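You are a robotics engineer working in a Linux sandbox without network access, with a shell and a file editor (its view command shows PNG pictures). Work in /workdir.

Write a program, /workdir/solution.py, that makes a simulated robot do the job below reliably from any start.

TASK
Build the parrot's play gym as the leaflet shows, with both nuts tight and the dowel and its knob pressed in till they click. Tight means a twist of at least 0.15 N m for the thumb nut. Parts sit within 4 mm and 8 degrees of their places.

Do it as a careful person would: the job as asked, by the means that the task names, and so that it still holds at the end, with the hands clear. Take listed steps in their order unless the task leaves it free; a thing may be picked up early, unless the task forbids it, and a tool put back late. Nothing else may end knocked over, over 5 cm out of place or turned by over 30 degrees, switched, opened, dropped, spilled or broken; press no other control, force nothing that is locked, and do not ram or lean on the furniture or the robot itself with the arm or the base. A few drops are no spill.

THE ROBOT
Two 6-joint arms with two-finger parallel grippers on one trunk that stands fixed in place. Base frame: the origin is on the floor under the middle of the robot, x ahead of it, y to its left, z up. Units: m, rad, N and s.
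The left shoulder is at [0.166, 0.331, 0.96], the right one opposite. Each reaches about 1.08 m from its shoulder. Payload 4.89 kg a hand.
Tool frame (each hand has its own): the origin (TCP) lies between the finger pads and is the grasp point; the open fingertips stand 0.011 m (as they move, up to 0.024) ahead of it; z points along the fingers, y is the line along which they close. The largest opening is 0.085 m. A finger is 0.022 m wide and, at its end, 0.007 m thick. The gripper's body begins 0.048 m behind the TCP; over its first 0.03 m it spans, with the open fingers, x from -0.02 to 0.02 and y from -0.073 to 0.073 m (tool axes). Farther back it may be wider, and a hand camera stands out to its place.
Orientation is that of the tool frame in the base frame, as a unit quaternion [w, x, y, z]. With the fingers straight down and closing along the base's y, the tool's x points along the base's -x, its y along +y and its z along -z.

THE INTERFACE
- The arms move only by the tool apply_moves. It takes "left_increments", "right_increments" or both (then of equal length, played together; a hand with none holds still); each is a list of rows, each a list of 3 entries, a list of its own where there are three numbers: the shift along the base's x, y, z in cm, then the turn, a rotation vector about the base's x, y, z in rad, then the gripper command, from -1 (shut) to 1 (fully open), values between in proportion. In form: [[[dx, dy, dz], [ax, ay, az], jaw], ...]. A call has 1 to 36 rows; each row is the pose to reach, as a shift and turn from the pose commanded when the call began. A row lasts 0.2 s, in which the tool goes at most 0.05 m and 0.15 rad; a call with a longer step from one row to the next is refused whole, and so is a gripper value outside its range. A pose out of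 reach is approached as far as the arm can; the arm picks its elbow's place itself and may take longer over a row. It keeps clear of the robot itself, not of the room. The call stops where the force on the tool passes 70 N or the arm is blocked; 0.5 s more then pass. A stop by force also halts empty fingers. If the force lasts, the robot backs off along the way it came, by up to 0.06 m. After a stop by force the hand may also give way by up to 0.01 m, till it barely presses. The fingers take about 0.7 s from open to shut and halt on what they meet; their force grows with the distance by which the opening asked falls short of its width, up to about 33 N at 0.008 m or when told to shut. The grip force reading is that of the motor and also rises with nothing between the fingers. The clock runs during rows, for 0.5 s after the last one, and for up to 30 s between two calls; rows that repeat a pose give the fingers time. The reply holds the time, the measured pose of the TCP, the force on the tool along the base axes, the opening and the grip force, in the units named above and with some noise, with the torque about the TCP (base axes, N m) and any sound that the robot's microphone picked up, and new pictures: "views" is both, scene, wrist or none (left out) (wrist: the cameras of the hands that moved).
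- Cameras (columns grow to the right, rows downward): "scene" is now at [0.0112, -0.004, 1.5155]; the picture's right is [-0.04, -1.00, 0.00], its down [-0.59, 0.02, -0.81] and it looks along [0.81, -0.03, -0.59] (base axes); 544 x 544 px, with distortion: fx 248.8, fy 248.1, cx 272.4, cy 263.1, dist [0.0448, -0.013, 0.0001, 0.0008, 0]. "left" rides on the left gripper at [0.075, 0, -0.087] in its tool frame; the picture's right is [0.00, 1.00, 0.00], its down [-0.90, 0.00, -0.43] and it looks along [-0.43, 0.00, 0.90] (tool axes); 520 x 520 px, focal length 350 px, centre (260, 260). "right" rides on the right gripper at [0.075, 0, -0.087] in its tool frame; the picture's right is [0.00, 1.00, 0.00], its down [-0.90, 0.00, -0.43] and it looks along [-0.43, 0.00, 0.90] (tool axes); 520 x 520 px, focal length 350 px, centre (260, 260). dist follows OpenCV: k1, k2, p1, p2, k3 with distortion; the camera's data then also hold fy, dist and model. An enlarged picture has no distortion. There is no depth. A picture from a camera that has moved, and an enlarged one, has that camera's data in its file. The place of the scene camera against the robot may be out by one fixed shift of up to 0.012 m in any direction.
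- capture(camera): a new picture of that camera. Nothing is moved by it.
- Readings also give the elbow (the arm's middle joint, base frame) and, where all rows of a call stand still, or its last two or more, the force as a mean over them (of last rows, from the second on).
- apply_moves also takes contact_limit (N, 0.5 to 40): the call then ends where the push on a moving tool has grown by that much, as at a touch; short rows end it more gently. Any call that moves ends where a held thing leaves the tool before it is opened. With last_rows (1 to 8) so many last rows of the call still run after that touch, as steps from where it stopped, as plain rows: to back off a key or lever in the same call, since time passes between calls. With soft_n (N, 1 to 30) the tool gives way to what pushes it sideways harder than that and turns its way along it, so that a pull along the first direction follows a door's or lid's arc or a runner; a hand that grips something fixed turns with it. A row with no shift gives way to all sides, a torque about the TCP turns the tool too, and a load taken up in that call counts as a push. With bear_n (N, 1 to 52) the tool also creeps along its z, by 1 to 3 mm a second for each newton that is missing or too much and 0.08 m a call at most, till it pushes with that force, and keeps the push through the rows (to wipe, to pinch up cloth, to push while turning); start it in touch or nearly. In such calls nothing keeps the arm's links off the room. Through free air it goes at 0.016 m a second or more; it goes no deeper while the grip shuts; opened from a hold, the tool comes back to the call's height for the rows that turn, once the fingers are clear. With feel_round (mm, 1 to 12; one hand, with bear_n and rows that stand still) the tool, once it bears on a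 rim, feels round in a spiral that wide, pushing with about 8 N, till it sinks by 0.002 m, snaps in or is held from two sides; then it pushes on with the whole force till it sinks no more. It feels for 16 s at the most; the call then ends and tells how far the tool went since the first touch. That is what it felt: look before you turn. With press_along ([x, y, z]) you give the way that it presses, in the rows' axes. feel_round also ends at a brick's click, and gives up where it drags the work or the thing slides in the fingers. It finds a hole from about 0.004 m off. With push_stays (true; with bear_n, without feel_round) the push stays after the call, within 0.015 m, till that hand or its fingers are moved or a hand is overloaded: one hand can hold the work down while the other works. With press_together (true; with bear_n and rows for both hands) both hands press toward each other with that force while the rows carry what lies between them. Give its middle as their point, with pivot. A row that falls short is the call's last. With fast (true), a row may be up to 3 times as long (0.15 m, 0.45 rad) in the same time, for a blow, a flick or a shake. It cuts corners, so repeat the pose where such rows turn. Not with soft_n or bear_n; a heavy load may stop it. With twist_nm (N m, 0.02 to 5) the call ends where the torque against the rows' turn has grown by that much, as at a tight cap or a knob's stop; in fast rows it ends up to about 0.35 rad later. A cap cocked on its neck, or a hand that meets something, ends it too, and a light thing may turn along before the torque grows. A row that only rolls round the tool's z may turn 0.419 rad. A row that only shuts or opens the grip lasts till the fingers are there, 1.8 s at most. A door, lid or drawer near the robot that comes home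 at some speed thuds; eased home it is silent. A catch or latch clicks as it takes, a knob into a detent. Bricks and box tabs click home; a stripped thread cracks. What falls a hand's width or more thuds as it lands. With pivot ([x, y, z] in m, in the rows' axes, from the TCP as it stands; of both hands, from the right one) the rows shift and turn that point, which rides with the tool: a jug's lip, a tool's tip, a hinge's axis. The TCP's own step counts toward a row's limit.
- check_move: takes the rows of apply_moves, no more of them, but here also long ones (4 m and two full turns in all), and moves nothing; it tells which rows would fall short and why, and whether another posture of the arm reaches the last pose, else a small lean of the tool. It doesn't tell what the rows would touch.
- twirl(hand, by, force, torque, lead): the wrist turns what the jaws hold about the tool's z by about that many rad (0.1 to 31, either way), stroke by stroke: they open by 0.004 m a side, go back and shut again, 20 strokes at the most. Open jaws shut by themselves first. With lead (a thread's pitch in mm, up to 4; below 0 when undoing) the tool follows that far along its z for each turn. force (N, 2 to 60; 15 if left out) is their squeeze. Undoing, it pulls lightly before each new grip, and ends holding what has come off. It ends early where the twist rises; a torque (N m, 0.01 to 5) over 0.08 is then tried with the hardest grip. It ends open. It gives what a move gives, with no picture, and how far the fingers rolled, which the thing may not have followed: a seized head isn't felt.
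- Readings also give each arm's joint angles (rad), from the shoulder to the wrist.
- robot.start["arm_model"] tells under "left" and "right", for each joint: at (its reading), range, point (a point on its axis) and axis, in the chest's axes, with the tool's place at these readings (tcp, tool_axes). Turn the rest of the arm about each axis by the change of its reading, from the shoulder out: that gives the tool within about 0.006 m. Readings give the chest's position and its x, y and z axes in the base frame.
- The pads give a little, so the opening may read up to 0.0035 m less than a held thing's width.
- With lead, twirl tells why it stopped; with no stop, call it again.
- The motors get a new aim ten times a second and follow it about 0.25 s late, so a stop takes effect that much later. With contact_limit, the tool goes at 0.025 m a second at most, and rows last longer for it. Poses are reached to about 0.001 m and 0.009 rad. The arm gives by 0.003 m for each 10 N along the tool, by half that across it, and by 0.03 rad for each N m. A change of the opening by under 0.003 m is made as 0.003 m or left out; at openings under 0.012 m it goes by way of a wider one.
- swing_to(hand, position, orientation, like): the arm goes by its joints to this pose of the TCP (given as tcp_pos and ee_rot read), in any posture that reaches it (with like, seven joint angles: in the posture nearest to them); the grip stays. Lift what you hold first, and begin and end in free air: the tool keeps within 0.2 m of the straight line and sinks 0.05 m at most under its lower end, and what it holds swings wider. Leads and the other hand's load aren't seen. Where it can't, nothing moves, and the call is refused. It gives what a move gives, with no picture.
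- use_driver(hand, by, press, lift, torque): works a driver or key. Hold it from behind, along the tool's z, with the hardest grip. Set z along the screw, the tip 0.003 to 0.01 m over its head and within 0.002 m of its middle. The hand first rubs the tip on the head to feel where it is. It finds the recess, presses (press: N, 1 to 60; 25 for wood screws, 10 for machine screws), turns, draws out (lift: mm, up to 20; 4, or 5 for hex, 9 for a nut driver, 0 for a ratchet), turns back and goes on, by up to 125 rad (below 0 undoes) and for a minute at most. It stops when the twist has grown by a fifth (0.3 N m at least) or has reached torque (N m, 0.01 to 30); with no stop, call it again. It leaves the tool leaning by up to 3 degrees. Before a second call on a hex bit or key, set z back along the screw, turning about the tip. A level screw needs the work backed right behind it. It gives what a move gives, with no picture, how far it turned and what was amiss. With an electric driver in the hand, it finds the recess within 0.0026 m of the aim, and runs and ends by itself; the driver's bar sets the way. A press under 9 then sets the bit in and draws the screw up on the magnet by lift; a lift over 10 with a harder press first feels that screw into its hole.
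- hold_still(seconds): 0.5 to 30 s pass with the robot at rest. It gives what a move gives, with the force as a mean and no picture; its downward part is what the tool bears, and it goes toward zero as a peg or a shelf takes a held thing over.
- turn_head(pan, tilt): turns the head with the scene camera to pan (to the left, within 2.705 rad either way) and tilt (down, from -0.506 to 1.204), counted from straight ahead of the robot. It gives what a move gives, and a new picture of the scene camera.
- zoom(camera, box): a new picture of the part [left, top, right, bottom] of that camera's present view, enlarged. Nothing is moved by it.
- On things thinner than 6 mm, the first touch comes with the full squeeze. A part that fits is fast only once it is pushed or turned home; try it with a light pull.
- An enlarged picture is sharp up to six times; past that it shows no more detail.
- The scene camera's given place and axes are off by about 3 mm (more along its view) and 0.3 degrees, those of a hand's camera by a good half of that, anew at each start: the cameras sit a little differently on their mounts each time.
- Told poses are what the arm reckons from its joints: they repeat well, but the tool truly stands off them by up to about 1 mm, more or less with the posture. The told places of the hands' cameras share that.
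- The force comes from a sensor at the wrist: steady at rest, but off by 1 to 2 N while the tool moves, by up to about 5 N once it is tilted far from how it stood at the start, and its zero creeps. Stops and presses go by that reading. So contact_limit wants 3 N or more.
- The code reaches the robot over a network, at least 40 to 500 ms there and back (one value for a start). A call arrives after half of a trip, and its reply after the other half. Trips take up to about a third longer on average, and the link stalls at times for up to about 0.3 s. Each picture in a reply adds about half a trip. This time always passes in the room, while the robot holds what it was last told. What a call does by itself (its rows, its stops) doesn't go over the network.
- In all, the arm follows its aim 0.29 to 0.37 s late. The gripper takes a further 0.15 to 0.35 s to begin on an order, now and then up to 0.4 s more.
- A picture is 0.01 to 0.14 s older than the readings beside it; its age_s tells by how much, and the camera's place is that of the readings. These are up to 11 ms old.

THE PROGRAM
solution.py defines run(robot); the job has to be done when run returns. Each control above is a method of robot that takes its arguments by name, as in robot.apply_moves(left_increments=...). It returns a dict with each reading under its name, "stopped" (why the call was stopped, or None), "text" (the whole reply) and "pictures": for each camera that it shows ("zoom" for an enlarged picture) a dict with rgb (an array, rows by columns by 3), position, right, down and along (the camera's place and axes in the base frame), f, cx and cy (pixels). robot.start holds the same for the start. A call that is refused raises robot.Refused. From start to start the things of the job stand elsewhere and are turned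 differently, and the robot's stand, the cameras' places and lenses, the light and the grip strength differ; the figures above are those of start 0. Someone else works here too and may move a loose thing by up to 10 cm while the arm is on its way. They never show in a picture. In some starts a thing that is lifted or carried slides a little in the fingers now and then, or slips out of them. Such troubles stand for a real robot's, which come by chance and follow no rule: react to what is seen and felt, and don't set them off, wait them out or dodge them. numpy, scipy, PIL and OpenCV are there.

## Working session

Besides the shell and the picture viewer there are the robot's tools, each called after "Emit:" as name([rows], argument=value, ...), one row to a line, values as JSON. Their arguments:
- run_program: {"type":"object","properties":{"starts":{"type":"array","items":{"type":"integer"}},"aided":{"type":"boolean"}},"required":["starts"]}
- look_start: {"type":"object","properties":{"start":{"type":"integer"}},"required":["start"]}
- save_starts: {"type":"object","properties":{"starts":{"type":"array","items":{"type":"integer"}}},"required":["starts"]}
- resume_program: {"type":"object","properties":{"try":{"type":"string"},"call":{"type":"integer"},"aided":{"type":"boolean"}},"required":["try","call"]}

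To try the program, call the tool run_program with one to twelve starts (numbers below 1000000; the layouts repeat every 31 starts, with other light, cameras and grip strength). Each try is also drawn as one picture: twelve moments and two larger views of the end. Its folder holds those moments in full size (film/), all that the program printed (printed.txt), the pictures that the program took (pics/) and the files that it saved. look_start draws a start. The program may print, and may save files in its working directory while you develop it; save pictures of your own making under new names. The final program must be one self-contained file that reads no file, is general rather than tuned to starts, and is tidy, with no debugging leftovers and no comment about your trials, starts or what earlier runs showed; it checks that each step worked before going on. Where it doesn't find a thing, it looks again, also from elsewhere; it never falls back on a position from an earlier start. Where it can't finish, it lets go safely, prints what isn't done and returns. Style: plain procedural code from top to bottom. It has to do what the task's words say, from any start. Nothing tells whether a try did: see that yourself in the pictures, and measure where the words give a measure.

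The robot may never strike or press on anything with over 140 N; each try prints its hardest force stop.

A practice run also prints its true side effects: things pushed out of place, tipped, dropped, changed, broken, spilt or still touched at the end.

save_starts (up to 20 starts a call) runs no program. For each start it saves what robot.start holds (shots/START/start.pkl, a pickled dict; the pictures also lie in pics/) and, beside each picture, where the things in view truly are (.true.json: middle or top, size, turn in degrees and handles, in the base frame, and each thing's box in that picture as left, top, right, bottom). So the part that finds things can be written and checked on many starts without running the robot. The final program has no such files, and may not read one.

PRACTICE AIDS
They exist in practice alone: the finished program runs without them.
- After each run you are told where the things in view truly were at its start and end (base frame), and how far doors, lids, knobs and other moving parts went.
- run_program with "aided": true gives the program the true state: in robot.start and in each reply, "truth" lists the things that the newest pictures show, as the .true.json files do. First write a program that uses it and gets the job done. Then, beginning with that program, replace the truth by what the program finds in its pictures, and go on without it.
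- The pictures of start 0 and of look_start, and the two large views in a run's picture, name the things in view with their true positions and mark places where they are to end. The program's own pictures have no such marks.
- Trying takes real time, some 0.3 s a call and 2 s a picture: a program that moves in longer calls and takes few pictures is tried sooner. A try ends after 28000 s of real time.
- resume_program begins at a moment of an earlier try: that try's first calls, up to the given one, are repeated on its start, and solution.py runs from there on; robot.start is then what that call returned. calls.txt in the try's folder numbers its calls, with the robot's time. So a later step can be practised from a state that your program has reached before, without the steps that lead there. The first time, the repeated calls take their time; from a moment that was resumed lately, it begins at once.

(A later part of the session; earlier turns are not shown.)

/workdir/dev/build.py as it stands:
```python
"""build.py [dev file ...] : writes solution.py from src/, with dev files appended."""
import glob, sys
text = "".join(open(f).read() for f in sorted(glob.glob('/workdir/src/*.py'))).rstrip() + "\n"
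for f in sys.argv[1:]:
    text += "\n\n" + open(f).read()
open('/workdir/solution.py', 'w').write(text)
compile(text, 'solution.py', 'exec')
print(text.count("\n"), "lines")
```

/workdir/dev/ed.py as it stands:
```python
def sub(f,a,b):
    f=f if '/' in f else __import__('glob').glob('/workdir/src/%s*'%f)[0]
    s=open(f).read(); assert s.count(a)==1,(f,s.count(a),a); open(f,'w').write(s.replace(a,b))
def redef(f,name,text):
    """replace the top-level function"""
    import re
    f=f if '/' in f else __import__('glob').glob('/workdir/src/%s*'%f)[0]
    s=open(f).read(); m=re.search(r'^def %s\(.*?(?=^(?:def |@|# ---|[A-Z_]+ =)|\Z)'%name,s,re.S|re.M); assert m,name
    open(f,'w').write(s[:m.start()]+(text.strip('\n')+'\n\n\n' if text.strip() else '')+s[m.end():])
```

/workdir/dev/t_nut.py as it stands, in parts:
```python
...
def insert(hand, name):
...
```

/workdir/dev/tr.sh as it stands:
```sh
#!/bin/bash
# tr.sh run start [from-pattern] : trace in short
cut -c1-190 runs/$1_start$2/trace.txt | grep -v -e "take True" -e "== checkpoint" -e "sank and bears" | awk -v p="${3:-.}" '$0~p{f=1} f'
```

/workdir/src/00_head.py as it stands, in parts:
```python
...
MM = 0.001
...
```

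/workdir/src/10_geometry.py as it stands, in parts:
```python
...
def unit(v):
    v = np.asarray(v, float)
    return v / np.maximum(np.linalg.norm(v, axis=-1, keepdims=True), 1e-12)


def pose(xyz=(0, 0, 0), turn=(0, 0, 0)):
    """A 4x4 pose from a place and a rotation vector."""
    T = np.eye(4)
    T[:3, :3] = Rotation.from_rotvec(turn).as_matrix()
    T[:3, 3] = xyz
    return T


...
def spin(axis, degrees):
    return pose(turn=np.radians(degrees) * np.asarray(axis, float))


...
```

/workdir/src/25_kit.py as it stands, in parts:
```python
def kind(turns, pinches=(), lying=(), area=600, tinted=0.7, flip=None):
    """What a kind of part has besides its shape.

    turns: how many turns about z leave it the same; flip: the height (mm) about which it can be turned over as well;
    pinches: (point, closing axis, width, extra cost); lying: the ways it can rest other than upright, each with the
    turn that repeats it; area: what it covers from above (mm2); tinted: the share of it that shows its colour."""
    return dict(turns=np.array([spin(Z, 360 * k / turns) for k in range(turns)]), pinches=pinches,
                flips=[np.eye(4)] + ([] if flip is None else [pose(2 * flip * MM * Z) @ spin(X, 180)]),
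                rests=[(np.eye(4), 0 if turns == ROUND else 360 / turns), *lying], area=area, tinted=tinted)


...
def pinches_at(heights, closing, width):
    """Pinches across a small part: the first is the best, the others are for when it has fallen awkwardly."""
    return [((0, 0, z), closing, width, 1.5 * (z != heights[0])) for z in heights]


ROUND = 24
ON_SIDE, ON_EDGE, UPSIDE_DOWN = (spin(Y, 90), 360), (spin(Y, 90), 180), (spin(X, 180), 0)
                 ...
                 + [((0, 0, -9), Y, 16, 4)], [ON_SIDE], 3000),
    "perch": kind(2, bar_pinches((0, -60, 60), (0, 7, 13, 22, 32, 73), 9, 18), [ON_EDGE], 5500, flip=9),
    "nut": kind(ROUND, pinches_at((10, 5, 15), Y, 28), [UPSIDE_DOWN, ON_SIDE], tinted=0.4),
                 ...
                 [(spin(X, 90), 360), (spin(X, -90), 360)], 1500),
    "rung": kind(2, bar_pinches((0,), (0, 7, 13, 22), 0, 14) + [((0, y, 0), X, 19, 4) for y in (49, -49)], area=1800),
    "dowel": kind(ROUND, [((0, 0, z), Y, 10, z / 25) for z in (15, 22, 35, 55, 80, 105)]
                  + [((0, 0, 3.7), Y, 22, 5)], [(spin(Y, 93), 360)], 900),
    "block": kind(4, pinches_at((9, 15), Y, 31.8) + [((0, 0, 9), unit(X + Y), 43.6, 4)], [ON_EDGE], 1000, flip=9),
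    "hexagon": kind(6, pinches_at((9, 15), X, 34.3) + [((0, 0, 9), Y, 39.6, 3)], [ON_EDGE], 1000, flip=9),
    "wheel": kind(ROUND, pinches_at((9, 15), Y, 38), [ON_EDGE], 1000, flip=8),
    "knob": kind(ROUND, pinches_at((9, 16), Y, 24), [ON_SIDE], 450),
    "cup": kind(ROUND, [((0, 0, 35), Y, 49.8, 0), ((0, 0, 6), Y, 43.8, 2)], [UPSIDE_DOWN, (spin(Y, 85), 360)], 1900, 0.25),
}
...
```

```bash
cd /workdir; for s in 70 73; do grep -h -e PROBE -e "lower short" -e "bear " runs/030_start$s/trace.txt | sed 's/  PROBE//; s/ T\[.*//' | cut -c1-200; done; dev/tr.sh 030 70 'plan green rung' | head -14 | cut -c1-200
```

```text
[63 221s]  lower short -0.8 dF [-0.5 -0.5  1.1] stopped
[85 274s]  lower short 9.4 dF [0.  0.2 1.7] stopped
[86 277s]  bear 10 {} d(-0.6 0.1 -0.7 | -0.4 -0.5 0.1) F[-5.2  1.5  8.9]
[87 280s]  bear 12 {'feel_round': 4} d(0.0 0.3 -9.8 | -0.3 0.4 -0.1) F[-0.3  0.4  1.8]
[116 354s]  lower short -0.9 dF [0.7 0.1 0. ] stopped
[117 354s]  lowered red rung ([0.796, 0.118, 0.798], 0, None) [([0.845, 0.087, 0.817], 0), ([0.843, 0.153, 0.817], 0)] F[ 0.4 -0.2  0.6]
[118 354s]  held red rung ([0.796, 0.118, 0.798], 0, None) [([0.845, 0.087, 0.817], 0), ([0.843, 0.153, 0.817], 0)] F[ 0.4 -0.2  0.6]
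[120 357s]  open red rung ([0.796, 0.118, 0.798], 2, None) [([0.845, 0.087, 0.817], 0), ([0.843, 0.153, 0.817], 0)] F[0.3 0.  0.6]
[122 362s]  wait red rung ([0.796, 0.118, 0.798], 2, None) [([0.845, 0.087, 0.817], 0), ([0.843, 0.153, 0.817], 0)] F[0.  0.1 0.3]
[124 364s]  away red rung ([0.796, 0.118, 0.798], 2, None) [([0.845, 0.087, 0.817], 0), ([0.843, 0.153, 0.817], 0)] F[-0.3  0.2  0.2]
[141 411s]  lower short -0.9 dF [0.1 0.1 0.8] stopped
[142 411s]  lowered yellow rung ([0.828, 0.119, 0.824], 0, None) [([0.845, 0.087, 0.817], 0), ([0.843, 0.153, 0.817], 0)] F[0.2 0.1 1.5]
[143 411s]  held yellow rung ([0.828, 0.119, 0.824], 0, None) [([0.845, 0.087, 0.817], 0), ([0.843, 0.153, 0.817], 0)] F[0.2 0.1 1.5]
[145 414s]  open yellow rung ([0.829, 0.119, 0.824], 6, None) [([0.845, 0.087, 0.817], 0), ([0.843, 0.153, 0.817], 0)] F[ 0.  -0.1  0.5]
[147 419s]  wait yellow rung ([0.829, 0.119, 0.824], 6, None) [([0.845, 0.087, 0.817], 0), ([0.843, 0.153, 0.817], 0)] F[0.2 0.  0.3]
[149 421s]  away yellow rung ([0.829, 0.119, 0.824], 6, None) [([0.845, 0.087, 0.817], 0), ([0.843, 0.153, 0.817], 0)] F[ 0.3 -0.4  0.2]
[150 421s]  earlier red rung ([0.796, 0.118, 0.798], 3, None) [([0.845, 0.087, 0.817], 0), ([0.843, 0.153, 0.817], 0)] F[ 0.3 -0.4  0.2]
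[42 151s]  lower short 0.1 dF [ 0.5 -0.3  0.8] stopped
[75 217s]  lower short -0.9 dF [ 0.3 -0.7  0.9] stopped
[95 266s]  lower short -1.2 dF [-1.1 -1.1  0.9] stopped
[115 316s]  lower short -1.6 dF [1.2 0.9 1. ] stopped
[116 316s]  lowered red rung ([0.781, 0.157, 0.798], 9, None) [([0.829, 0.123, 0.817], 0), ([0.829, 0.189, 0.817], 0)] F[0.8 0.7 1.3]
[117 316s]  held red rung ([0.781, 0.157, 0.798], 9, None) [([0.829, 0.123, 0.817], 0), ([0.829, 0.189, 0.817], 0)] F[0.8 0.7 1.3]
[119 318s]  open red rung ([0.781, 0.157, 0.798], 9, None) [([0.829, 0.124, 0.817], 0), ([0.829, 0.189, 0.817], 0)] F[ 0.4  1.  -0.1]
[121 323s]  wait red rung ([0.781, 0.157, 0.798], 9, None) [([0.829, 0.124, 0.817], 0), ([0.829, 0.189, 0.817], 0)] F[-0.3  0.8  0.4]
[123 325s]  away red rung ([0.781, 0.157, 0.798], 9, None) [([0.829, 0.124, 0.817], 0), ([0.829, 0.189, 0.817], 0)] F[-0.3  0.6 -0.5]
[140 371s]  lower short -1.2 dF [0.2 0.1 0.9] stopped
[141 371s]  lowered yellow rung ([0.813, 0.156, 0.824], 0, None) [([0.829, 0.124, 0.817], 0), ([0.829, 0.19, 0.817], 0)] F[0.3 0.6 1.8]
[143 373s]  held yellow rung ([0.813, 0.156, 0.825], 0, None) [([0.829, 0.124, 0.817], 0), ([0.829, 0.19, 0.817], 0)] F[0.3 0.6 0.6]
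[145 375s]  open yellow rung ([0.813, 0.156, 0.824], 7, None) [([0.829, 0.124, 0.817], 0), ([0.829, 0.19, 0.817], 0)] F[0.3 0.4 0.6]
[147 379s]  wait yellow rung ([0.813, 0.156, 0.824], 7, None) [([0.829, 0.124, 0.817], 0), ([0.829, 0.19, 0.817], 0)] F[-0.2  0.8  0.8]
[149 382s]  away yellow rung ([0.813, 0.156, 0.824], 7, None) [([0.829, 0.124, 0.817], 0), ([0.829, 0.19, 0.817], 0)] F[ 0.5  0.4 -0.4]
[150 382s]  earlier red rung ([0.781, 0.157, 0.798], 9, None) [([0.829, 0.124, 0.817], 0), ([0.829, 0.19, 0.817], 0)] F[ 0.5  0.4 -0.4]
[166 423s]  lower short -1.0 dF [1.7 0.3 0.5] stopped
[167 423s]  lowered green rung ([0.845, 0.157, 0.85], 0, None) [([0.829, 0.123, 0.817], 0), ([0.829, 0.189, 0.817], 0)] F[1.4 0.8 1. ]
[168 423s]  held green rung ([0.845, 0.157, 0.85], 0, None) [([0.829, 0.123, 0.817], 0), ([0.829, 0.189, 0.817], 0)] F[1.4 0.8 1. ]
[170 426s]  open green rung ([0.845, 0.157, 0.85], 4, None) [([0.829, 0.123, 0.817], 0), ([0.829, 0.19, 0.817], 0)] F[-0.6  1.  -0.1]
[172 430s]  wait green rung ([0.845, 0.157, 0.85], 4, None) [([0.829, 0.123, 0.817], 0), ([0.829, 0.19, 0.817], 0)] F[-0.5  1.3 -0.4]
[174 433s]  away green rung ([0.845, 0.157, 0.85], 4, None) [([0.829, 0.123, 0.817], 0), ([0.829, 0.19, 0.817], 0)] F[-0.3  1.  -0.6]
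[175 433s]  earlier red rung ([0.781, 0.157, 0.798], 9, None) [([0.829, 0.123, 0.817], 0), ([0.829, 0.19, 0.817], 0)] F[-0.3  1.  -0.6]
[176 433s]  earlier yellow rung ([0.813, 0.156, 0.824], 9, None) [([0.829, 0.123, 0.817], 0), ([0.829, 0.19, 0.817], 0)] F[-0.3  1.  -0.6]
[193 483s]  lower short -1.2 dF [0.  0.7 1.2] stopped
[194 483s]  lowered blue rung ([0.877, 0.158, 0.876], 0, None) [([0.829, 0.124, 0.817], 0), ([0.829, 0.19, 0.817], 0)] F[0.4 0.7 1.3]
[195 483s]  held blue rung ([0.877, 0.158, 0.876], 0, None) [([0.829, 0.124, 0.817], 0), ([0.829, 0.19, 0.817], 0)] F[0.4 0.7 1.3]
[197 486s]  open blue rung ([0.878, 0.158, 0.876], 7, None) [([0.829, 0.124, 0.817], 0), ([0.829, 0.19, 0.817], 0)] F[0.6 0.7 0.4]
[199 490s]  wait blue rung ([0.878, 0.158, 0.876], 7, None) [([0.829, 0.124, 0.817], 0), ([0.829, 0.19, 0.817], 0)] F[0.6 0.6 0. ]
[201 492s]  away blue rung ([0.878, 0.158, 0.876], 7, None) [([0.829, 0.124, 0.817], 0), ([0.829, 0.19, 0.817], 0)] F[-0.4  0.2 -0.3]
[202 492s]  earlier red rung ([0.781, 0.157, 0.798], 9, None) [([0.829, 0.124, 0.817], 0), ([0.829, 0.19, 0.817], 0)] F[-0.4  0.2 -0.3]
[203 492s]  earlier yellow rung ([0.813, 0.156, 0.824], 9, None) [([0.829, 0.124, 0.817], 0), ([0.829, 0.19, 0.817], 0)] F[-0.4  0.2 -0.3]
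[204 492s]  earlier green rung ([0.845, 0.157, 0.85], 9, None) [([0.829, 0.124, 0.817], 0), ([0.829, 0.19, 0.817], 0)] F[-0.4  0.2 -0.3]
[155 430s] plan green rung None
[155 430s] plan SHIFT green rung None
[155 430s] plan ASKEW green rung None
[155 430s] plan DRAG green rung (1040 324 750 y-145 l88) None 1s
[155 430s] MISHAP in fetch there is no grip for the green rung
[160 444s]  confirm scene ['(1040 324 750 y-145 l88)', '(1041 324 749 y26 l0)', '(1041 324 749 y26 l0)'] -> (1040 323 749 y26 l0) 0.88 all ['0.86', '0.88', '0.88', '0.79', '0.78', '0.77'] ow
[160 444s]  locate green rung True (1040 323 749 y26 l0) None ERR(-1.4 -0.5 0.2 t0)
[160 444s]  stock
[160 444s] plan green rung None
[160 444s] plan SHIFT green rung None
[160 444s] plan ASKEW green rung None
[160 444s] plan DRAG green rung (1040 323 749 y26 l0) None 1s
[160 444s] MISHAP in fetch there is no grip for the green rung
[166 469s]  confirm scene ['(1041 324 749 y26 l0)', '(1041 324 749 y26 l0)', '(1041 324 749 y26 l0)'] -> (1040 323 749 y26 l0) 0.87 all ['0.87', '0.87', '0.87', '0.78', '0.78', '0.76'] own 1
```

```bash
cd /workdir && cat src/70_planning.py
```

```text
# ---------------------------------------------------------------- choosing grips

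@functools.lru_cache(maxsize=None)
def grips(kind_name):
    """The ways to hold a kind of part: tool poses in the part's frame, their widths and their costs."""
    shape, found = shapes()[kind_name], []
    aside = 2 if kind_name == "nut" else 7           # a nut's knurled rim creeps off the edge of a pad
    offsets = np.array(list(itertools.product((0, -aside, aside), [0], (3.5, 5, 7, 11, 17))))
    pad = box(np.arange(-10, 11, 2.5), (1, -1), -np.arange(1, 37, 2.5))
    for point, closing, width, extra in KINDS[kind_name]["pinches"]:
        down = unit(closing * closing[2] - Z) if abs(closing[2]) < 1 else X
        for angle in range(-180, 180, 10):
            start = frame(np.cross(closing, down), closing, down, np.array(point) * MM) @ spin(Y, angle)
            touch, bite = [depth_outside(shape, apply(start, (offsets[:, None] + pad * [1, y, 1]).reshape(-1, 3) * MM))
                           .min(1).reshape(len(offsets), -1) < 0 for y in (width / 2 - 0.4, width / 2 + 0.9)]
            for offset, touched in zip(offsets[~bite.any(1)], touch[~bite.any(1)]):
                if touched.sum() >= 4:
                    spread = np.sqrt(pad[touched][:, [0, 2]].var(0).sum())
                    found.append((start @ pose(offset * MM - Z * reach_of_tips(width * MM)), width * MM,
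                                  extra + 4 / (spread + 0.5) + 0.03 * abs(offset[0]) + 1.5 / offset[2]))
    return [np.array(column) for column in zip(*found)]


def grips_of(name):
    """The ways to hold a part; while it is held, only the one."""
    thing = THINGS[name]
    if thing["hand"] is None:
        return grips(thing["kind"])
    return inverse(thing["in_hand"])[None], np.array([thing["width"]]), np.zeros(1)


def pose_costs(hand, at, lift, longest=MAX_STRETCH - 0.002):
    """How awkward tool poses are, from which the tool must also rise by lift; inf where out of reach."""
    stance = posture(hand, at)
    stretch = np.maximum(stance["stretch"], posture(hand, shifted(at, Z * lift))["stretch"])
    tilt = np.degrees(np.arccos(np.clip(-at[..., 2, 2], -1, 1)))
    cost = ((tilt / 50) ** 2 + np.maximum(0, stretch - 0.775) / 0.04 + 0.15 * np.abs(stance["roll"])
            + 0.8 * np.maximum(0, at[..., 2, 0]))
    return np.where((stretch < longest) & (tilt < 76), cost, np.inf)


def foreseen(name, meanwhile=True):
    """What will stand about when this part's turn comes; with meanwhile, also what stands about until then."""
    earlier = [part for part in ORDER[:ORDER.index(name)] if not THINGS[part]["done"]]
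    return (solids([name] + ([] if meanwhile else earlier))
            + [(THINGS[part]["shape"], seat_pose(part), 0.0) for part in earlier])


def site(name, T, lift, others, skew=0, gap=FINGER_GAP):
    """A pose among other solids at which the part is to be taken or left, with a first cost of each grip and turn.

    With a skew (degrees) the fingers come down that far askew, and turn the part as they close."""
    thing, (held, widths, _) = THINGS[name], grips_of(name)
    gripped, gap = turned(T, Z * np.radians(skew), apply(T, thing["shape"]["middle"])), gap + 0.6 * MM * abs(skew)
    flips = KINDS[thing["kind"]]["flips"][:None if lean(T) > 45 or thing["hand"] else 1]
    at = np.vstack([gripped @ KINDS[thing["kind"]]["turns"] @ flip for flip in flips])[None] @ held[:, None]
    lowest = (at[..., 2, 3] + reach_of_tips(widths)[:, None] * at[..., 2, 2] - 0.011 * np.abs(at[..., 2, 0])
              - ((widths[:, None] + gap) / 2 + 0.007) * np.abs(at[..., 2, 1]))
    floor = apply(T, thing["shape"]["cloud"])[:, 2].min()
    if thing["kind"] in ("perch", "rung"):
        floor = level_under(at[..., :3, 3] + 0.02 * at[..., :3, 2])
    over_floor = (lowest - floor) / MM
    lowest_tip, longest = (-4, MAX_STRETCH + 0.001) if thing["hand"] else (1.5, MAX_STRETCH - 0.002)
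    usable = (over_floor > lowest_tip) & (at[..., 2, 2] < -0.2)
    costs = {hand: np.full(usable.shape, np.inf) for hand in HANDS}
    for hand in [thing["hand"]] if thing["hand"] else HANDS:
        costs[hand][usable] = pose_costs(hand, at[usable], lift, longest) + 0.5 * np.maximum(0, 2.5 - over_floor[usable])
    return dict(name=name, T=T, gripped=gripped, gap=gap, lift=lift, others=others, at=at, costs=costs, hovers={}, barred=0)


def way_out(hand, at, opening, part, others, spare=AMPLE_ROOM):
    """A clear way for the open hand from the part: the pose where it ends and its clearance."""
    best = (None, 0.0)
    for way in (-at[:3, 2], unit(Z - at[:3, 2]), Z):
        least = spare
        for distance in np.arange(0.012, 0.2, 0.012):
            U = shifted(at, way * distance)
            least = hand_room(hand, U, opening, others, least) if in_reach(hand, U) else 0.0
            if least <= best[1] or min(room(shape, U, part, 2 * MM) for shape in hand_shapes(in_mm(opening))) < 2 * MM:
                break
            if distance > 0.03 and all(hand_room(hand, U, o, part + others, 0.01) >= 0.01 for o in (0.0, opening)):
                best = U, least
                break
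        if best[1] >= spare:
            break
    return best


def access(hand, place, at, width):
    """For the tool pose at which a part is held at a site: where the empty hand hovers, and the least clearance."""
    opening, others, shape = width + place["gap"], place["others"], THINGS[place["name"]]["shape"]
    part, gripped = [(shape, place["T"], 0.0)], [(shape, place["gripped"], 0.0)]
    if (room(hand_shapes(in_mm(width))[1], at, gripped, 2 * MM) < 2 * MM
            or min(room(piece, at, part, 2 * MM) for piece in hand_shapes(in_mm(opening))) < 2 * MM):
        return None, 0.0
    spare = hand_room(hand, at, opening, others, AMPLE_ROOM)
    for height in np.linspace(0, place["lift"], int(place["lift"] / 0.015) + 2):
        if spare > LEAST_ROOM:
            spare = hand_room(hand, shifted(at, Z * height), width, others, spare)
    return way_out(hand, at, opening, part, others, spare) if spare > LEAST_ROOM else (None, 0.0)


def check_site(place, hand, grip, turn):
    """Add to a first cost what the lack of room makes of it."""
    hover, spare = access(hand, place, place["at"][grip, turn], grips_of(place["name"])[1][grip])
    place["hovers"][hand, grip, turn] = hover
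    place["barred"] += hover is None
    place["costs"][hand][grip, turn] += (AMPLE_ROOM - spare) / (3 * MM) if spare > LEAST_ROOM else np.inf


def totals(source, target):
    own = grips_of(source["name"])[2]
    return np.array([own + source["costs"][hand].min(1) + target["costs"][hand].min(1) for hand in HANDS])


def choose_grip(source, target, patience=8000):
    """The best hand and grip to bring the part from one site to the other, or None."""
    _, widths, own = grips_of(source["name"])
    total, best = totals(source, target), None
    for count in range(patience):
        side, grip = np.unravel_index(total.argmin(), total.shape)
        if total[side, grip] >= (best["cost"] - 0.01 * count if best else np.inf):
            break
        hand = HANDS[side]
        keys = [(hand, grip, place["costs"][hand][grip].argmin()) for place in (source, target)]
        unchecked = [(place, key) for place, key in zip((source, target), keys) if key not in place["hovers"]]
        if unchecked:
            place, key = max(unchecked[::-1], key=lambda pair: pair[0]["barred"])
            check_site(place, *key)
            total[side, grip] = own[grip] + source["costs"][hand][grip].min() + target["costs"][hand][grip].min()
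        else:
            best = dict(hand=hand, cost=total[side, grip], width=widths[grip], source=source, target=target,
                        hover=source["hovers"][keys[0]], take=source["at"][keys[0][1:]],
                        leave=target["at"][keys[1][1:]])
    return best


def elbow_room(points, others):
    """How far the points lie, seen from above, from the table's edge and the other solids; on the base, from its rim."""
    spare = np.array([cv2.pointPolygonTest(JOB["table outline"], tuple(point[:2]), True) - 0.03 for point in points])
    for shape, T, _ in others:
        rim = cv2.convexHull(apply(T, shape["cloud"])[:, :2].astype(np.float32))
        apart = np.array([-cv2.pointPolygonTest(rim, tuple(point[:2]), True) for point in points])
        spare = np.minimum(spare, np.abs(apart) if shape is shapes()["base"] else apart)
    return spare


def free_spots(name, others, count):
    """Roomy places on the table or on the bare base, where both hands can get at a part."""
    spots = box(np.arange(0.6, 0.95, 0.025), np.arange(-0.35, 0.36, 0.025), [0])
    spots[:, 2] = level_under(spots)
    spare, base = np.where(from_cup_holes(spots) < 0.025, 0, elbow_room(spots, others)), THINGS["base"]
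    if THINGS[name]["shape"]["size"] < SMALL:
        holes = apply(base["T"], base["shape"]["points"][base["shape"]["owner"] < 0])
        spare = np.minimum(spare, np.linalg.norm(spots[:, None, :2] - holes[:, :2], axis=2).min(1) + 0.005)
    far = np.hypot(spots[:, 0] - 0.06, np.abs(spots[:, 1]) + 0.42)
    worth, chosen = np.where(spare > 0.022, np.minimum(spare, 0.045) - 0.12 * far, -np.inf), []
    while len(chosen) < count and worth.max() > -np.inf:
        chosen.append(spots[worth.argmax()])
        worth[np.linalg.norm(spots - chosen[-1], axis=1) < 0.06] = -np.inf
    return chosen


def rest_sites(name, start):
    """Sites at which the part, taken from the pose start, can be laid down for a while."""
    thing, others = THINGS[name], foreseen(name)
    if name == "perch":
        for y in (-0.02, 0.01, -0.06):
            T = THINGS["base"]["T"] @ pose((-0.07, y, BASE_TOP * MM)) @ spin(Z, 90)
            if room(thing["shape"], shifted(T, Z * 0.006), others, 0.005) >= 0.005:
                yield site(name, T, LIFT_OFF, others)
    rests = resting(thing)[1:] if thing["kind"] in ("post", "dowel") else [
        way for way in resting(thing) if lean(way[0]) < lean(start) + 45]
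    for spot, (rest, period) in itertools.product(free_spots(name, others, 12 if thing["kind"] == "side" else 6), rests):
        for yaw in np.arange(0, period or 1, 30):
            T = pose(spot) @ spin(Z, yaw) @ rest
            feet = apply(T, thing["shape"]["cloud"])
            steady = (level_under(feet) == spot[2]).all() and all(on_table(p, 0.03) for p in feet[::1 + len(feet) // 40])
            if steady and room(thing["shape"], shifted(T, Z * 0.008), others, 0.007) >= 0.007:
                yield site(name, T, LIFT_OFF, others)


def seat_pose(name, height=0.0, offset=0 * X):
    """Where the part belongs, raised by a height and set off, going by how the base and its mates truly stand."""
    thing, base = THINGS[name], THINGS["base"]["T"]
    T = base @ shifted(thing["seat"], Z * height + offset)
    mates = [THINGS[mate] for mate in thing["mates"]]
    if not mates or not all(mate["done"] for mate in mates):
        return T
    anchors = [(thing["seat"][0, 3], mate["seat"][1, 3], thing["seat"][2, 3] + height) for mate in mates]
    found = np.array([apply(mate["T"] @ inverse(mate["seat"]), anchor) for mate, anchor in zip(mates, anchors)])
    yaw = np.degrees(np.arctan2(*(found[0] - found[-1])[1::-1])) - 90 if len(mates) > 1 else heading(T)
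    return pose([*found.mean(0)[:2], T[2, 3]] + offset) @ spin(Z, yaw)


def best_first(places, bound):
    """The most promising of the sites in turn, going by a bound on their cost that rises as grips are ruled out."""
    places = list(places)
    for _ in range(min(30, len(places))):
        place = places.pop(np.argmin([bound(place) for place in places]))
        if bound(place) == np.inf:
            return
        yield place


def plan_detour(name, source, seat, best=None):
    """A plan that lays the part down where a better grip can be had, if that beats the best so far."""
    def bound(rest):
        return totals(source, rest).min() + totals(rest, seat).min()

    for rest in best_first(rest_sites(name, source["T"]), bound):
        if best and bound(rest) >= best["cost"] - (not best["final"]):
            break
        first = choose_grip(source, rest, 800)
        second = first and choose_grip(rest, seat, 800)
        if second and (best is None or first["cost"] + second["cost"] < best["cost"]):
            best = dict(first, final=False, cost=first["cost"] + second["cost"])
    return best


def plan_shift(name, source=None):
    """A plan that lays the part down in the open; unless it is held already, at a place from where there is a way on."""
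    def bound(rest):
        return totals(source or rest, rest).min() + lean(rest["T"]) / 12 + 3 * rest["T"][0, 2]

    seat, rests = seat_site(name), best_first(rest_sites(name, THINGS[name]["T"]), bound)
    for plan in itertools.islice(filter(None, (choose_grip(source or rest, rest, 800) for rest in rests)), 10):
        if not source or choose_grip(plan["target"], seat) or plan_detour(name, plan["target"], seat):
            return dict(plan, final=False)
    return None


def seat_site(name):
    """The part's seat as a site; a nut's grip has to leave the arm a good swing clockwise."""
    seat = site(name, seat_pose(name), THINGS[name]["entry"] + HOVER, foreseen(name, meanwhile=False))
    for costs in seat["costs"].values() if THINGS[name]["kind"] == "nut" else ():
        ahead = np.cumprod([np.roll(costs < np.inf, k, axis=1) for k in range(8)], axis=0).sum(0)
        costs[:] = np.where(ahead > 3, costs + 0.25 * (8 - ahead), np.inf)
    return seat


def source_site(name, others):
    thing = THINGS[name]
    return site(name, thing["T"], thing["entry"] + HOVER if thing["on"] else LIFT_OFF, others)


def plan_move(name, others, straight=True):
    """How to fetch the part from among these solids to its seat, or else to a place from where that can be done."""
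    source, seat = source_site(name, others), seat_site(name)
    best = choose_grip(source, seat) if straight else None
    best = best and dict(best, final=True)
    if best is None or best["cost"] > AWKWARD:
        best = plan_detour(name, source, seat, best)
    return best


def plan_askew(name):
    """A plan that brings a loose part into the open although the fingers have little room or can't get square to it."""
    thing, others = THINGS[name], solids([name])
    for skew in () if thing["on"] else (0, 15, -15, 30, -30, 40, -40, 50, -50):
        source = site(name, thing["T"], LIFT_OFF, others, skew, FINGER_GAP if skew else 0.004)
        free = not skew or all(room(thing["shape"], shifted(T, Z * 3 * MM), others, MM) >= MM
                               for T in line(thing["T"], source["gripped"]))
        plan = free and choose_grip(source, source, 800) and plan_shift(name, source)
        if plan:
            return plan
    return None


def fingertip_presses(name):
    """Hands and tool poses with the shut fingertips just over the part's top and room to come down; the best first."""
    thing, others = THINGS[name], solids([name])
    shape, part = thing["shape"], [(thing["shape"], thing["T"], 0.0)]
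    skin, inner = apply(thing["T"], shape["skin"]), apply(thing["T"], (shape["skin"] + shape["cores"]) / 2)
    found = []
    for x, y, _ in inner[np.unique(np.round(inner[:, :2] / 0.012), axis=0, return_index=True)[1]]:
        top = np.array([x, y, skin[np.linalg.norm(skin[:, :2] - [x, y], axis=1) < 0.011, 2].max(initial=0.0) + 0.003])
        off_middle = np.linalg.norm((top - apply(thing["T"], shape["middle"]))[:2])
        for yaw, pitch in itertools.product(range(-180, 180, 30), (0, 20, 40, 55)):
            T = pointing(top, yaw, pitch) @ pose([-0.009 * (pitch > 0), 0, -reach_of_tips(0.0)])
            found += [(pose_costs(hand, T, LIFT_OFF) + off_middle / 0.015, hand, T) for hand in HANDS]
    return [(hand, T) for cost, hand, T in sorted(found, key=lambda press: press[0])[:1500] if cost < np.inf
            and all(hand_room(hand, shifted(T, Z * height), 0.0, near, LEAST_ROOM) >= LEAST_ROOM
                    for height, near in ((-0.004, others), (0.0, part), (LIFT_OFF, others)))]


def plan_drag(name):
    """A hand, a pose from which it presses on a loose part, and a shift that draws the part into the open; or None."""
    thing, others = THINGS[name], solids([name])
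    shape, start = thing["shape"], thing["T"]
    fixed = solids([part for part in ORDER if not THINGS[part]["on"]])
    skin = apply(start, shape["skin"][::1 + len(shape["skin"]) // 60])
    rolls = len(KINDS[thing["kind"]]["turns"]) == ROUND and 45 < lean(start) < 135
    length = unit(start[:3, 2] * [1, 1, 0]) if rolls else X
    rings = lathe([(distance, 0) for distance in (0.018, 0.04, 0.07, 0.1)], 24)
    shifts = rings[(np.abs(rings[:, 1]) < 0.019) | (not rolls)] @ [length, np.cross(Z, length), Z]

    def burden(shift):
        return (0.1 * np.linalg.norm(shift) + 0.3 * max(0.8, from_shoulders(skin + shift).mean())
                - np.minimum(elbow_room(skin + shift, others), 0.03).mean())

    worst, presses = burden(0 * X) - 0.002, fingertip_presses(name)
    for value, *shift in sorted((burden(shift), *shift) for shift in shifts):
        path = line(start, shifted(start, shift), 0.005)
        if value < worst and all(room(shape, shifted(T, Z * 0.004), fixed, MM) > -MM for T in path):
            for hand, at in presses[:150]:
                if all(in_reach(hand, T) and hand_room(hand, shifted(T, -0.004 * Z), 0.0, others, LEAST_ROOM) >= LEAST_ROOM
                       for T in line(at, shifted(at, shift), 0.008)[::-1]):
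                    return hand, at, np.array(shift)
    return None
```

```bash
cd /workdir && sed -n 150,240p src/50_finding.py; cat src/60_survey.py
```

```text
    return max((likeness(name, start, view) for start in starts), key=lambda fit: fit[1] - 12 * farthest(shape, fit[0], T))


def patches(view, name):
    """The largest patches of pixels that have the thing's colour and that nothing else accounts for."""
    thing = THINGS[name]
    mask = painted(view, thing["colour"])
    for other_name, known in THINGS.items():
        alike = known["colour"] == thing["colour"] or known["kind"] in ("leaflet", "cup", "nut")
        if other_name != name and known["T"] is not None and alike:
            covered = cv2.dilate(silhouette(view, known["shape"], known["T"]).astype(np.uint8), np.ones((7, 7))) > 0
            if thing["last"] is not None and other_name in BOARDS:
                covered &= ~view.get("changed", covered)
            mask = mask & ~covered
    mask = cv2.morphologyEx(mask.astype(np.uint8), cv2.MORPH_OPEN, np.ones((3, 3)))
    _, labels, stats, _ = cv2.connectedComponentsWithStats(cv2.morphologyEx(mask, cv2.MORPH_CLOSE, np.ones((5, 5))))
    return [np.argwhere(labels == label)[:, ::-1] for label in 1 + np.argsort(-stats[1:, 4])[:8]]


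def find_in(view, name):
    """Search the whole view for a thing; returns the likeliest pose and its likeness for each patch and way to rest."""
    thing, others, found = THINGS[name], solids([name]), []
    shape = thing["shape"]
    for pixels in patches(view, name):
        level = level_under(on_level(view, pixels.mean(0), JOB["table"] + 0.025), shape["size"] < SMALL)
        for rest, period in resting(thing, thing["last"] is None):
            spots = on_level(view, pixels, level + apply(rest, shape["middle"])[2])
            middle = (spots.min(0) + spots.max(0)) / 2
            scale = view["f"] / project(view, middle)[1]
            if not on_table(middle) or len(pixels) < 0.12 * KINDS[thing["kind"]]["area"] * (scale * MM) ** 2:
                continue
            extent = np.ptp(spots, axis=0)[:2] / 2
            spans = np.minimum(np.abs(extent.max() - shape["size"]) + 0.15 * shape["size"] + 0.008, 0.2) * np.ones(2)
            step = float(np.clip(shape["size"] / 25, 1.5 * MM, 4 * MM))
            yaws = np.arange(0, period, np.degrees(2 * step / shape["size"])) if period else [0]
            guesses = [pose([*middle[:2], level]) @ spin(Z, yaw) @ rest for yaw in yaws]
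            fits = [likeness(name, refine(shape, T, [view], FLAT_MOVES, others, reaches=(2 * step / MM, step / MM))[0], view)
                    for T in search(shape, guesses, view, MOVES[:2], spans, step, others)]
            found += [likeliest(fits)]
    return found


def fit_leaning(view, name, near):
    """The likeliest pose of a large part that may lean any way, within a few centimetres of a point; and its likeness."""
    shape, others, moves = THINGS[name]["shape"], solids([name]), MOVES[[0, 1, 3, 4, 5]]
    blunt, sharp = [stray_edges(view, others, near, slack) for slack in (2.5 * MM, MM)]
    wide = grid_of(shape, MOVES[:2], (0.06, 0.06), 0.005)[0]
    close = grid_of(shape, moves, (0.006, 0.006, 0.012, 0.012, 0.012), 0.003)[0]
    floor = level_under(near, False)

    def grounded(T):
        middle = apply(T, shape["middle"])
        height = floor + middle[2] - apply(T, shape["cloud"])[:, 2].min()
        return shifted(T, on_level(view, project(view, middle)[0], height) - middle)

    guesses = [grounded(pose(near, turn) @ pose(-shape["middle"])) for turn in Rotation.random(3000, 0).as_rotvec()]
    rough = sorted((evidence(shape, T, view, blunt, (), MOVES[:2], wide) for T in guesses), key=lambda fit: -fit[1])
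    fine = [grounded(evidence(shape, T, view, sharp, others, moves, close)[0]) for T, _ in rough[:30]]
    fits = [likeness(name, refine(shape, T, [view], moves, others, reaches=(4, 2.5))[0], view, moves) for T in fine]
    return max(fits, key=lambda fit: evidence(shape, fit[0], view, sharp, others)[1])


def find_leaning(view, name):
    """Search the largest patches of the view for a part that may lean any way."""
    spots = [(on_level(view, pixels.mean(0), JOB["table"] + 0.025), len(pixels)) for pixels in patches(view, name)[:4]]
    return [fit_leaning(view, name, spot) for spot, count in spots
            if on_table(spot) and count * (project(view, spot)[1] / view["f"]) ** 2 > 500 * MM ** 2]


def own_outline(name, T, view):
    """How much of the part's outline at this pose lies on edges that nothing else accounts for, less what doesn't."""
    shape, others = THINGS[name]["shape"], solids([name])
    return evidence(shape, T, view, stray_edges(view, others, apply(T, shape["middle"]), MM), others)[1]


def likeliest(fits):
    """The best of some (pose, likeness) pairs."""
    return max(fits, key=lambda fit: fit[1], default=(None, 0.0))


def on_table(point, margin=0.0):
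    return cv2.pointPolygonTest(JOB["table outline"], (float(point[0]), float(point[1])), True) > margin


# ---------------------------------------------------------------- the first look round

def add_thing(name, kind_name, colour, shape=None, **more):
    THINGS[name] = dict(kind=kind_name, colour=colour, shape=shape or shapes()[kind_name], T=None, last=None,
                        hand=None, on="rack" if name in RACK_PLACES else None, done=False, fast=False, doubt=False,
                        sought=False, **more)


def set_up(robot):
    JOB.clear()
    THINGS.clear()
    start = robot.start
    JOB.update({"robot": robot, "reading": start, "lens": start["pictures"], "table": TABLE_GUESS, "table tint": {},
                "correction": {camera: np.eye(4) for camera in CAMERAS}, "right end": -2.0, "clicked": False,
                "free force": {}})
    JOB["aim"] = {hand: tool(hand) for hand in HANDS}
    JOB["jaw"] = {hand: FULL_OPENING for hand in HANDS}
    JOB["mount"] = {hand: inverse(tool(hand)) @ told_pose(start["pictures"][hand]) for hand in HANDS}
    add_thing("base", "base", "wood")
    for name, kind_name, colour, seat, mates, entry in leaflet_steps():
        add_thing(name, kind_name, colour, seat=pose((seat + BASE_TOP * Z) * MM), mates=mates, entry=entry * MM,
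                  stop=STOPS.get(kind_name, 0) * MM)
    add_thing("rack", "rack", "wood", loaded("rack", {name: in_rack(name) for name in RACK_PLACES}))


def largest_patch(mask):
    """The corners of the convex hull of the mask's largest patch, or None."""
    mask = cv2.morphologyEx(mask.astype(np.uint8), cv2.MORPH_OPEN, np.ones((3, 3)))
    patches = cv2.findContours(mask, cv2.RETR_EXTERNAL, cv2.CHAIN_APPROX_SIMPLE)[0]
    return cv2.convexHull(max(patches, key=cv2.contourArea)) if patches else None


def find_table():
    """Find the table top's outline and the leaflet; returns a view of all of it."""
    view = look("scene", box((0.5, 1.4), (-0.8, 0.8), [JOB["table"]]))
    top = painted(view, "table", 0.12) & (tints(view)[1] > -0.7)
    hull = largest_patch(cv2.morphologyEx(top.astype(np.uint8), cv2.MORPH_CLOSE, np.ones((5, 5))))
    if hull is None:
        raise Mishap("no table is in sight")
    JOB["table outline"] = on_level(view, hull[:, 0], JOB["table"])[:, :2].astype(np.float32)
    JOB["right end"] = JOB["table outline"][:, 1].min() - 0.15
    find_leaflet(view)
    return view


def find_leaflet(view):
    """Enter the leaflet, and the room behind it where its stand is, as a thing to keep clear of."""
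    corners = project(view, np.c_[JOB["table outline"], np.full(len(JOB["table outline"]), JOB["table"])])[0]
    over_table = cv2.fillConvexPoly(np.zeros(view["rgb"].shape[:2], np.uint8), corners.astype(np.int32), 1)
    paper = painted(view, "white") & (cv2.erode(over_table, np.ones((11, 11))) > 0)
    hull = largest_patch(cv2.morphologyEx(paper.astype(np.uint8), cv2.MORPH_CLOSE, np.ones((7, 7))))
    if hull is None or cv2.contourArea(hull) < 300:
        return
    spots = on_level(view, hull[:, 0], JOB["table"])
    feet = np.array([spots[(spots @ [2, s, 0]).argmin()] for s in (1, -1)])
    across = unit(feet[1] - feet[0])
    back = np.cross(across, Z)
    T = frame(back, across, Z, feet.mean(0))
    half = np.linalg.norm(feet[1] - feet[0]) / MM / 2 + 8
    add_thing("leaflet", "leaflet", "white", make_shape(
        [slab([(-6, 0), (-6, 8), (150, 275), (260, 275), (260, 0)], (-half, half), [0, 2, 1])], spacing=50, mesh=15))
    THINGS["leaflet"]["T"] = T


def table_tiles():
    """Enlarged scene pictures that cover the table between them."""
    low, high = JOB["table outline"].min(0), JOB["table outline"].max(0)
    for y in np.linspace(low[1] + 0.24, high[1] - 0.24, 3):
        yield look("scene", box((low[0], high[0] - 0.15), (y - 0.24, y + 0.24), [JOB["table"]]))


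def find_board(name, overview):
    """Find the base or the rack, first roughly and then in an enlarged picture."""
    board = THINGS[name]
    for view in itertools.chain([overview], table_tiles()):
        T = likeliest(find_in(view, name))[0]
        if T is not None:
            close = look("scene", apply(T, box((-0.14, 0.14), (-0.18, 0.18), (0, 0.15 if name == "rack" else 0))))
            T, score = likeliest(find_in(close, name))
            if score > 0.3:
                board["T"] = T
                return close
    raise Mishap(f"the {name} is not to be seen")


def in_rack(name):
    return pose(np.array([*RACK_PLACES[name], RACK_TOP]) * MM)


def rack_pose(name):
    return THINGS["rack"]["T"] @ in_rack(name)


def loaded(name, places):
    """A board and the parts that stand on it, at these poses in its frame, as one shape."""
    return make_shape([corners / MM for corners in shapes()[name]["corners"]]
                      + [apply(T, corners) / MM for part, T in places.items() for corners in THINGS[part]["shape"]["corners"]],
                      spacing=4, mesh=10)


def calibrate(views):
    """Fit the base's pose and the cameras' true seats to pictures of the base from several sides.

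    Each arm may stand a little off its told places, and each picture a little off that again."""
    base, others = THINGS["base"], solids(["base"])
    base_moves = MOVES[[0, 1, 2, 5]]
    camera_trust = [[2 * MM] * 3 + [0.003] * 3 + [0.7 * MM] * 3] * 2 + [[10 * MM] * 3 + [0.005] * 3 + [MM] * 3]
    trust = np.r_[[0.1] * 4, np.ravel(camera_trust), [0.3 * MM] * 3 * len(views)]
    amounts, start = np.zeros(len(trust)), base["T"]
    for reach in (4, 2.5, 1.5, 1, 0.7, 0.5):
        terms = []
        for k, view in enumerate(views):
            first, seat, own = reach == 4, 4 + 9 * CAMERAS.index(view["camera"]), 31 + 3 * k
            edges = outline(base["shape"], view["base"] if first else base["T"], view, others)
            offsets, sure, slack = edge_terms(view, edges, reach)
            rates = np.zeros((len(offsets), len(trust)))
            rates[:, :4] = edge_rates(view, edges, base_moves, start[:3, 3])
            rates[:, seat:seat + 6] = -edge_rates(view, edges, np.kron(np.eye(2), view["T"][:3, :3].T), view["T"][:3, 3])
            rates[:, seat + 6:seat + 9] = rates[:, own:own + 3] = -rates[:, :3]
            if first:
                offsets = offsets + rates[:, :4] @ [*(view["base"] - start)[:3, 3], turn_between(start, view["base"])[2]]
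            terms.append((rates, offsets, sure * (0.02 if view["camera"] == "scene" else 0.2), slack * (10 if first else 1)))
        amounts += robust_step(*map(np.concatenate, zip(*terms)), trust, amounts)[0]
        base["T"] = moved(start, base_moves, amounts[:4], start[:3, 3])
        cameras = dict(zip(CAMERAS, amounts[4:31].reshape(3, 3, 3)))
        JOB["correction"] = {camera: pose(shift, turn) for camera, (shift, turn, _) in cameras.items()}
        for view, own_shift in zip(views, amounts[31:].reshape(-1, 3)):
            view["T"] = shifted(view["told"] @ JOB["correction"][view["camera"]], cameras[view["camera"]][2] + own_shift)
    JOB["table"] = base["T"][2, 3]


def view_base(hand):
    """Pictures of the base's near part, with the hand turned several ways."""
    side, base, views = 1 if hand == "left" else -1, THINGS["base"], []
    for yaw, pitch, distance in ((-60, 0, 0.26), (30, 10, 0.2), (130, -25, 0.26), (-20, 15, 0.16)):
        target = apply(base["T"], np.array([-40, 60 * side, BASE_TOP]) * MM)
        bearing = np.degrees(np.arctan2(target[1] - 0.42 * side, target[0] - 0.06))
        for farther in (0, 0.04, 0.08, 0.12, 0.18):
            T = drawn_in(hand, viewpoint(hand, target, distance + farther, bearing + yaw * side, pitch))
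            if in_reach(hand, T) and hand_room(hand, T, FULL_OPENING, solids(), 0.04) >= 0.04 and route(hand, T):
                travel(hand, T)
                view = look(hand)
                T = search(base["shape"], [base["T"]], view, FLAT_MOVES, [0.034, 0.034, 0.004], 2 * MM, solids(["base"]))
                if T:
                    view["base"], share, _ = refine(base["shape"], T[0], [view], MOVES[[0, 1, 2, 5]], solids(["base"]),
                                                    reaches=(4, 2.5, 1.5, 1))
                    views += [view] * bool(share > 0.4)
                break
    return views


def learn_cameras(overview):
    """Learn from the base how the cameras truly sit; False if it wasn't made out or was moved meanwhile."""
    base = THINGS["base"]
    base["T"] = THINGS["rack"]["T"] = None
    first = find_board("base", overview)
    first["base"] = base["T"]
    find_board("rack", overview)
    views = [view_base(hand) for hand in HANDS[::-1]]
    park("left")
    T, score = likeness("base", base["T"], look("scene", apply(base["T"], base["shape"]["cloud"])))
    if min(map(len, views)) < 2 or score < 0.3 or farthest(base["shape"], T, base["T"]) > MM:
        return False
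    calibrate([first] + views[0] + views[1])
    return True


def survey():
    """Find the table, the boards and the parts, and learn how the cameras truly sit."""
    for hand in HANDS:
        above = shifted(tool(hand), Z * max(0.0, PARKED[hand][2, 3] - tool(hand)[2, 3]))
        glide(hand, line(tool(hand), above) + sweep(hand, above, PARKED[hand]))
    JOB["lens"] = dict(JOB["lens"], scene=call("turn_head", pan=0.0, tilt=0.72)["pictures"]["scene"])
    if not any(learn_cameras(find_table()) for _ in range(3)):
        raise Mishap("the hands' cameras do not make out the base")
    rack = THINGS["rack"]
    rack["T"] = None
    find_board("rack", find_table())
    rack["shape"] = shapes()["rack"]
    for name in RACK_PLACES:
        THINGS[name]["T"] = rack_pose(name)
    JOB["tiles"] = list(table_tiles())
    for name in ORDER:
        if THINGS[name]["T"] is None:
            T, score = likeliest([fit for view in JOB["tiles"] for fit in find_in(view, name)])
            THINGS[name]["T"] = T if score > SURE else None
    for name in ORDER:
        if THINGS[name]["T"] is None:
            locate(name, JOB["tiles"])
    nuts = [THINGS["left nut"], THINGS["right nut"]]
    if all(nut["T"] is not None for nut in nuts) and nuts[0]["T"][1, 3] < nuts[1]["T"][1, 3]:
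        nuts[0]["T"], nuts[1]["T"] = nuts[1]["T"], nuts[0]["T"]
```

```bash
cd /workdir && python - <<'E'
import sys; sys.path.insert(0,'dev')
from ed import *
sub('25','''def kind(turns, pinches=(), lying=(), area=600, tinted=0.7, flip=None):''','''def kind(turns, pinches=(), lying=(), area=600, tinted=0.7, flips=()):''')
sub('25','''    turns: how many turns about z leave it the same; flip: the height (mm) about which it can be turned over as well;''',
'''    turns: how many turns about z leave it the same; flips: the ways of turning it over that do so too;''')
sub('25','''                flips=[np.eye(4)] + ([] if flip is None else [pose(2 * flip * MM * Z) @ spin(X, 180)]),
                rests=[(np.eye(4), 0 if turns == ROUND else 360 / turns), *lying], area=area, tinted=tinted)
''','''                flips=[np.eye(4), *flips], rests=[(np.eye(4), 0 if turns == ROUND else 360 / turns), *lying],
                area=area, tinted=tinted)


def turned_over(height):
    return [pose(height * MM * Z) @ spin(X, 180)]
''')
sub('25','5500, flip=9)','5500, flips=turned_over(18))')
sub('25','''    "block": kind(4, pinches_at((9, 15), Y, 31.8) + [((0, 0, 9), unit(X + Y), 43.6, 4)], [ON_EDGE], 1000, flip=9),
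    "hexagon": kind(6, pinches_at((9, 15), X, 34.3) + [((0, 0, 9), Y, 39.6, 3)], [ON_EDGE], 1000, flip=9),
    "wheel": kind(ROUND, pinches_at((9, 15), Y, 38), [ON_EDGE], 1000, flip=8),
''','''    "block": kind(4, pinches_at((9, 15), Y, 31.8) + [((0, 0, 9), unit(X + Y), 43.6, 4)], [ON_EDGE], 1000,
                  flips=turned_over(18)),
    "hexagon": kind(6, pinches_at((9, 15), X, 34.3) + [((0, 0, 9), Y, 39.6, 3)], [ON_EDGE], 1000, flips=turned_over(18)),
    "wheel": kind(ROUND, pinches_at((9, 15), Y, 38), [ON_EDGE], 1000, flips=turned_over(16)),
''')
sub('25','''[((0, y, 0), X, 19, 4) for y in (49, -49)], area=1800),''','''[((0, y, 0), X, 19, 4) for y in (49, -49)], area=1800,
                 flips=[spin(Y, 90 * k) for k in (1, 2, 3)]),''')
E
for d in runs/0{0*,1*,20,21,22,23}_start*; do rm -rf $d/log.pkl $d/ck $d/pics $d/film $d/grab.pkl; done; rm -f dev/fail_*.pkl; du -sh runs; df -h /workdir | tail -1
echo '{}' > dev/cfg.json && python dev/build.py dev/rec.py dev/trace.py dev/t_steps.py && cat dev/dry.py | head -60
```

```text
7.6G	runs
/dev/vda        252G  9.2G   72G  12% /
2750 lines
"""Kinematic dry run of the planner on true layouts."""
import sys,time,pickle; sys.path.insert(0,'dev')
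from replay import *
from truth import truth
g=source('dev/rec.py'); globals().update(g); _p=g['_p']
NM={'play gym base':'base','long perch':'perch','blue chew block':'blue block','red chew block':'red block','purple chew block':'purple hexagon','orange chew wheel':'orange wheel','yellow chew wheel':'yellow wheel'}
def put_tool(hand,T):
    q=Rotation.from_matrix(T[:3,:3]).as_quat()
    JOB['reading'][hand+'_tcp_pos']=T[:3,3]; JOB['reading'][hand+'_ee_rot']=q[[3,0,1,2]]
def layout(s):
    class R: start=pickle.load(open(f'shots/{s%31}/start.pkl','rb'))
    set_up(R)
    for h in HANDS: put_tool(h,PARKED[h])
    tr=truth(s); cups=['back cup','front cup']; nuts=['left nut','right nut']
    for t in tr:
        n=NM.get(t['name'],t['name'])
        if n=='feed cup': n=cups.pop(0) if cups else None
        if n and 'nut' in n: n=nuts.pop(0) if nuts else None
        if n in THINGS and n!='dowel':
            sh=THINGS[n]['shape']; THINGS[n]['T']=pose([*t['centre'][:2],0.74-sh['low'][2]])@spin(Z,t['yaw']+90)
    posts=sorted([t for t in tr if t['name']=='perch post'],key=lambda t:t['centre'][0])
    yaw=np.degrees(np.arctan2(*(np.array(posts[1]['centre'])-posts[0]['centre'])[1::-1]))
    R_=pose([*posts[0]['centre'][:2],0.74])@spin(Z,yaw)@pose([0.035,-0.068,0])
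    THINGS['rack'].update(T=R_,shape=shapes()['rack'])
    for n,p in RACK_PLACES.items(): THINGS[n].update(T=R_@pose(np.array([*p,RACK_TOP])*MM),on='rack')
    JOB['table outline']=np.array([(0.575,-0.62),(1.33,-0.62),(1.33,0.64),(0.575,0.64)],np.float32); JOB['right end']=-0.77
    b=THINGS['base']['T']
    add_thing('leaflet','leaflet','white',make_shape([slab([(-6,0),(-6,8),(150,275),(260,275),(260,0)],(-218,218),[0,2,1])],spacing=50,mesh=15))
    THINGS['leaflet']['T'],JOB['table outline']=pickle.load(open('dev/leaf.pkl','rb'))[s]; JOB['right end']=JOB['table outline'][:,1].min()-0.15
    rng=np.random.default_rng(s)
    for n,t in THINGS.items():
        while t['T'] is None:
            T=pose([rng.uniform(0.66,1.05),rng.uniform(-0.45,-0.1),0.74-t['shape']['low'][2]])
            if room(t['shape'],T,solids(),0.016)>=0.016 and level_under(T[:3,3])<0.741: t['T']=T
    a,b=THINGS['left nut'],THINGS['right nut']
    if a['T'][1,3]<b['T'][1,3]: a['T'],b['T']=b['T'],a['T']
def desc(hand,T):
    f=T[:3,2]; return "t%.0f a%.0f %s s%.3f"%(np.degrees(np.arccos(min(1,-f[2]))),np.degrees(np.arctan2(f[1],f[0])),'over' if T[2,0]>0.05 else 'undr',posture(hand,T)['stretch'])
def disturb(s,what,out):
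    if what:
        rng=np.random.default_rng(s)
        for n in ([what] if what in THINGS else [n for n in ORDER if not THINGS[n]['on'] and rng.random()<0.3]):
            th=THINGS[n]; oth=solids([n]+[m for m in ORDER if THINGS[m]['on']==n])
            for _ in range(300):
                a=rng.uniform(0,2*np.pi); d=rng.uniform(0.05,0.1)*np.array([np.cos(a),np.sin(a),0])
                T=shifted(th['T']@spin(Z,rng.uniform(-20,20)),d)
                if room(th['shape'],T,oth,0.008)>=0.008 and all(on_table(p,0.01) for p in apply(T,th['shape']['cloud'])[::7]):
                    settle(n,T); out.append('moved %s %s'%(n,_p(T)) if what in THINGS else n); break
    if remoteness(THINGS['base']['T'])>LONG_REACH:
        sh=best_shift(remoteness,solids(['base'])); out.append('remote %.3f %s'%(remoteness(THINGS['base']['T']),sh if sh is None else sh.round(2)))
        if sh is not None: settle('base',shifted(THINGS['base']['T'],sh))
def plot(path='dev/a.png'):
    im=np.full((760,1300,3),255,np.uint8)
    px=lambda p:np.c_[650-p[:,1]*1000,1300-p[:,0]*1000].astype(np.int32)
    cv2.polylines(im,[px(JOB['table outline'])],True,(0,0,0))
    for n,t in THINGS.items():
        if t['T'] is None: continue
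        for c in t['shape']['corners']: cv2.polylines(im,[cv2.convexHull(px(apply(t['T'],c)))],True,(0,0,200))
        cv2.putText(im,n,tuple(map(int,px(t['T'][None,:3,3])[0])),0,0.4,(200,0,0))
    cv2.imwrite(path,im)
```

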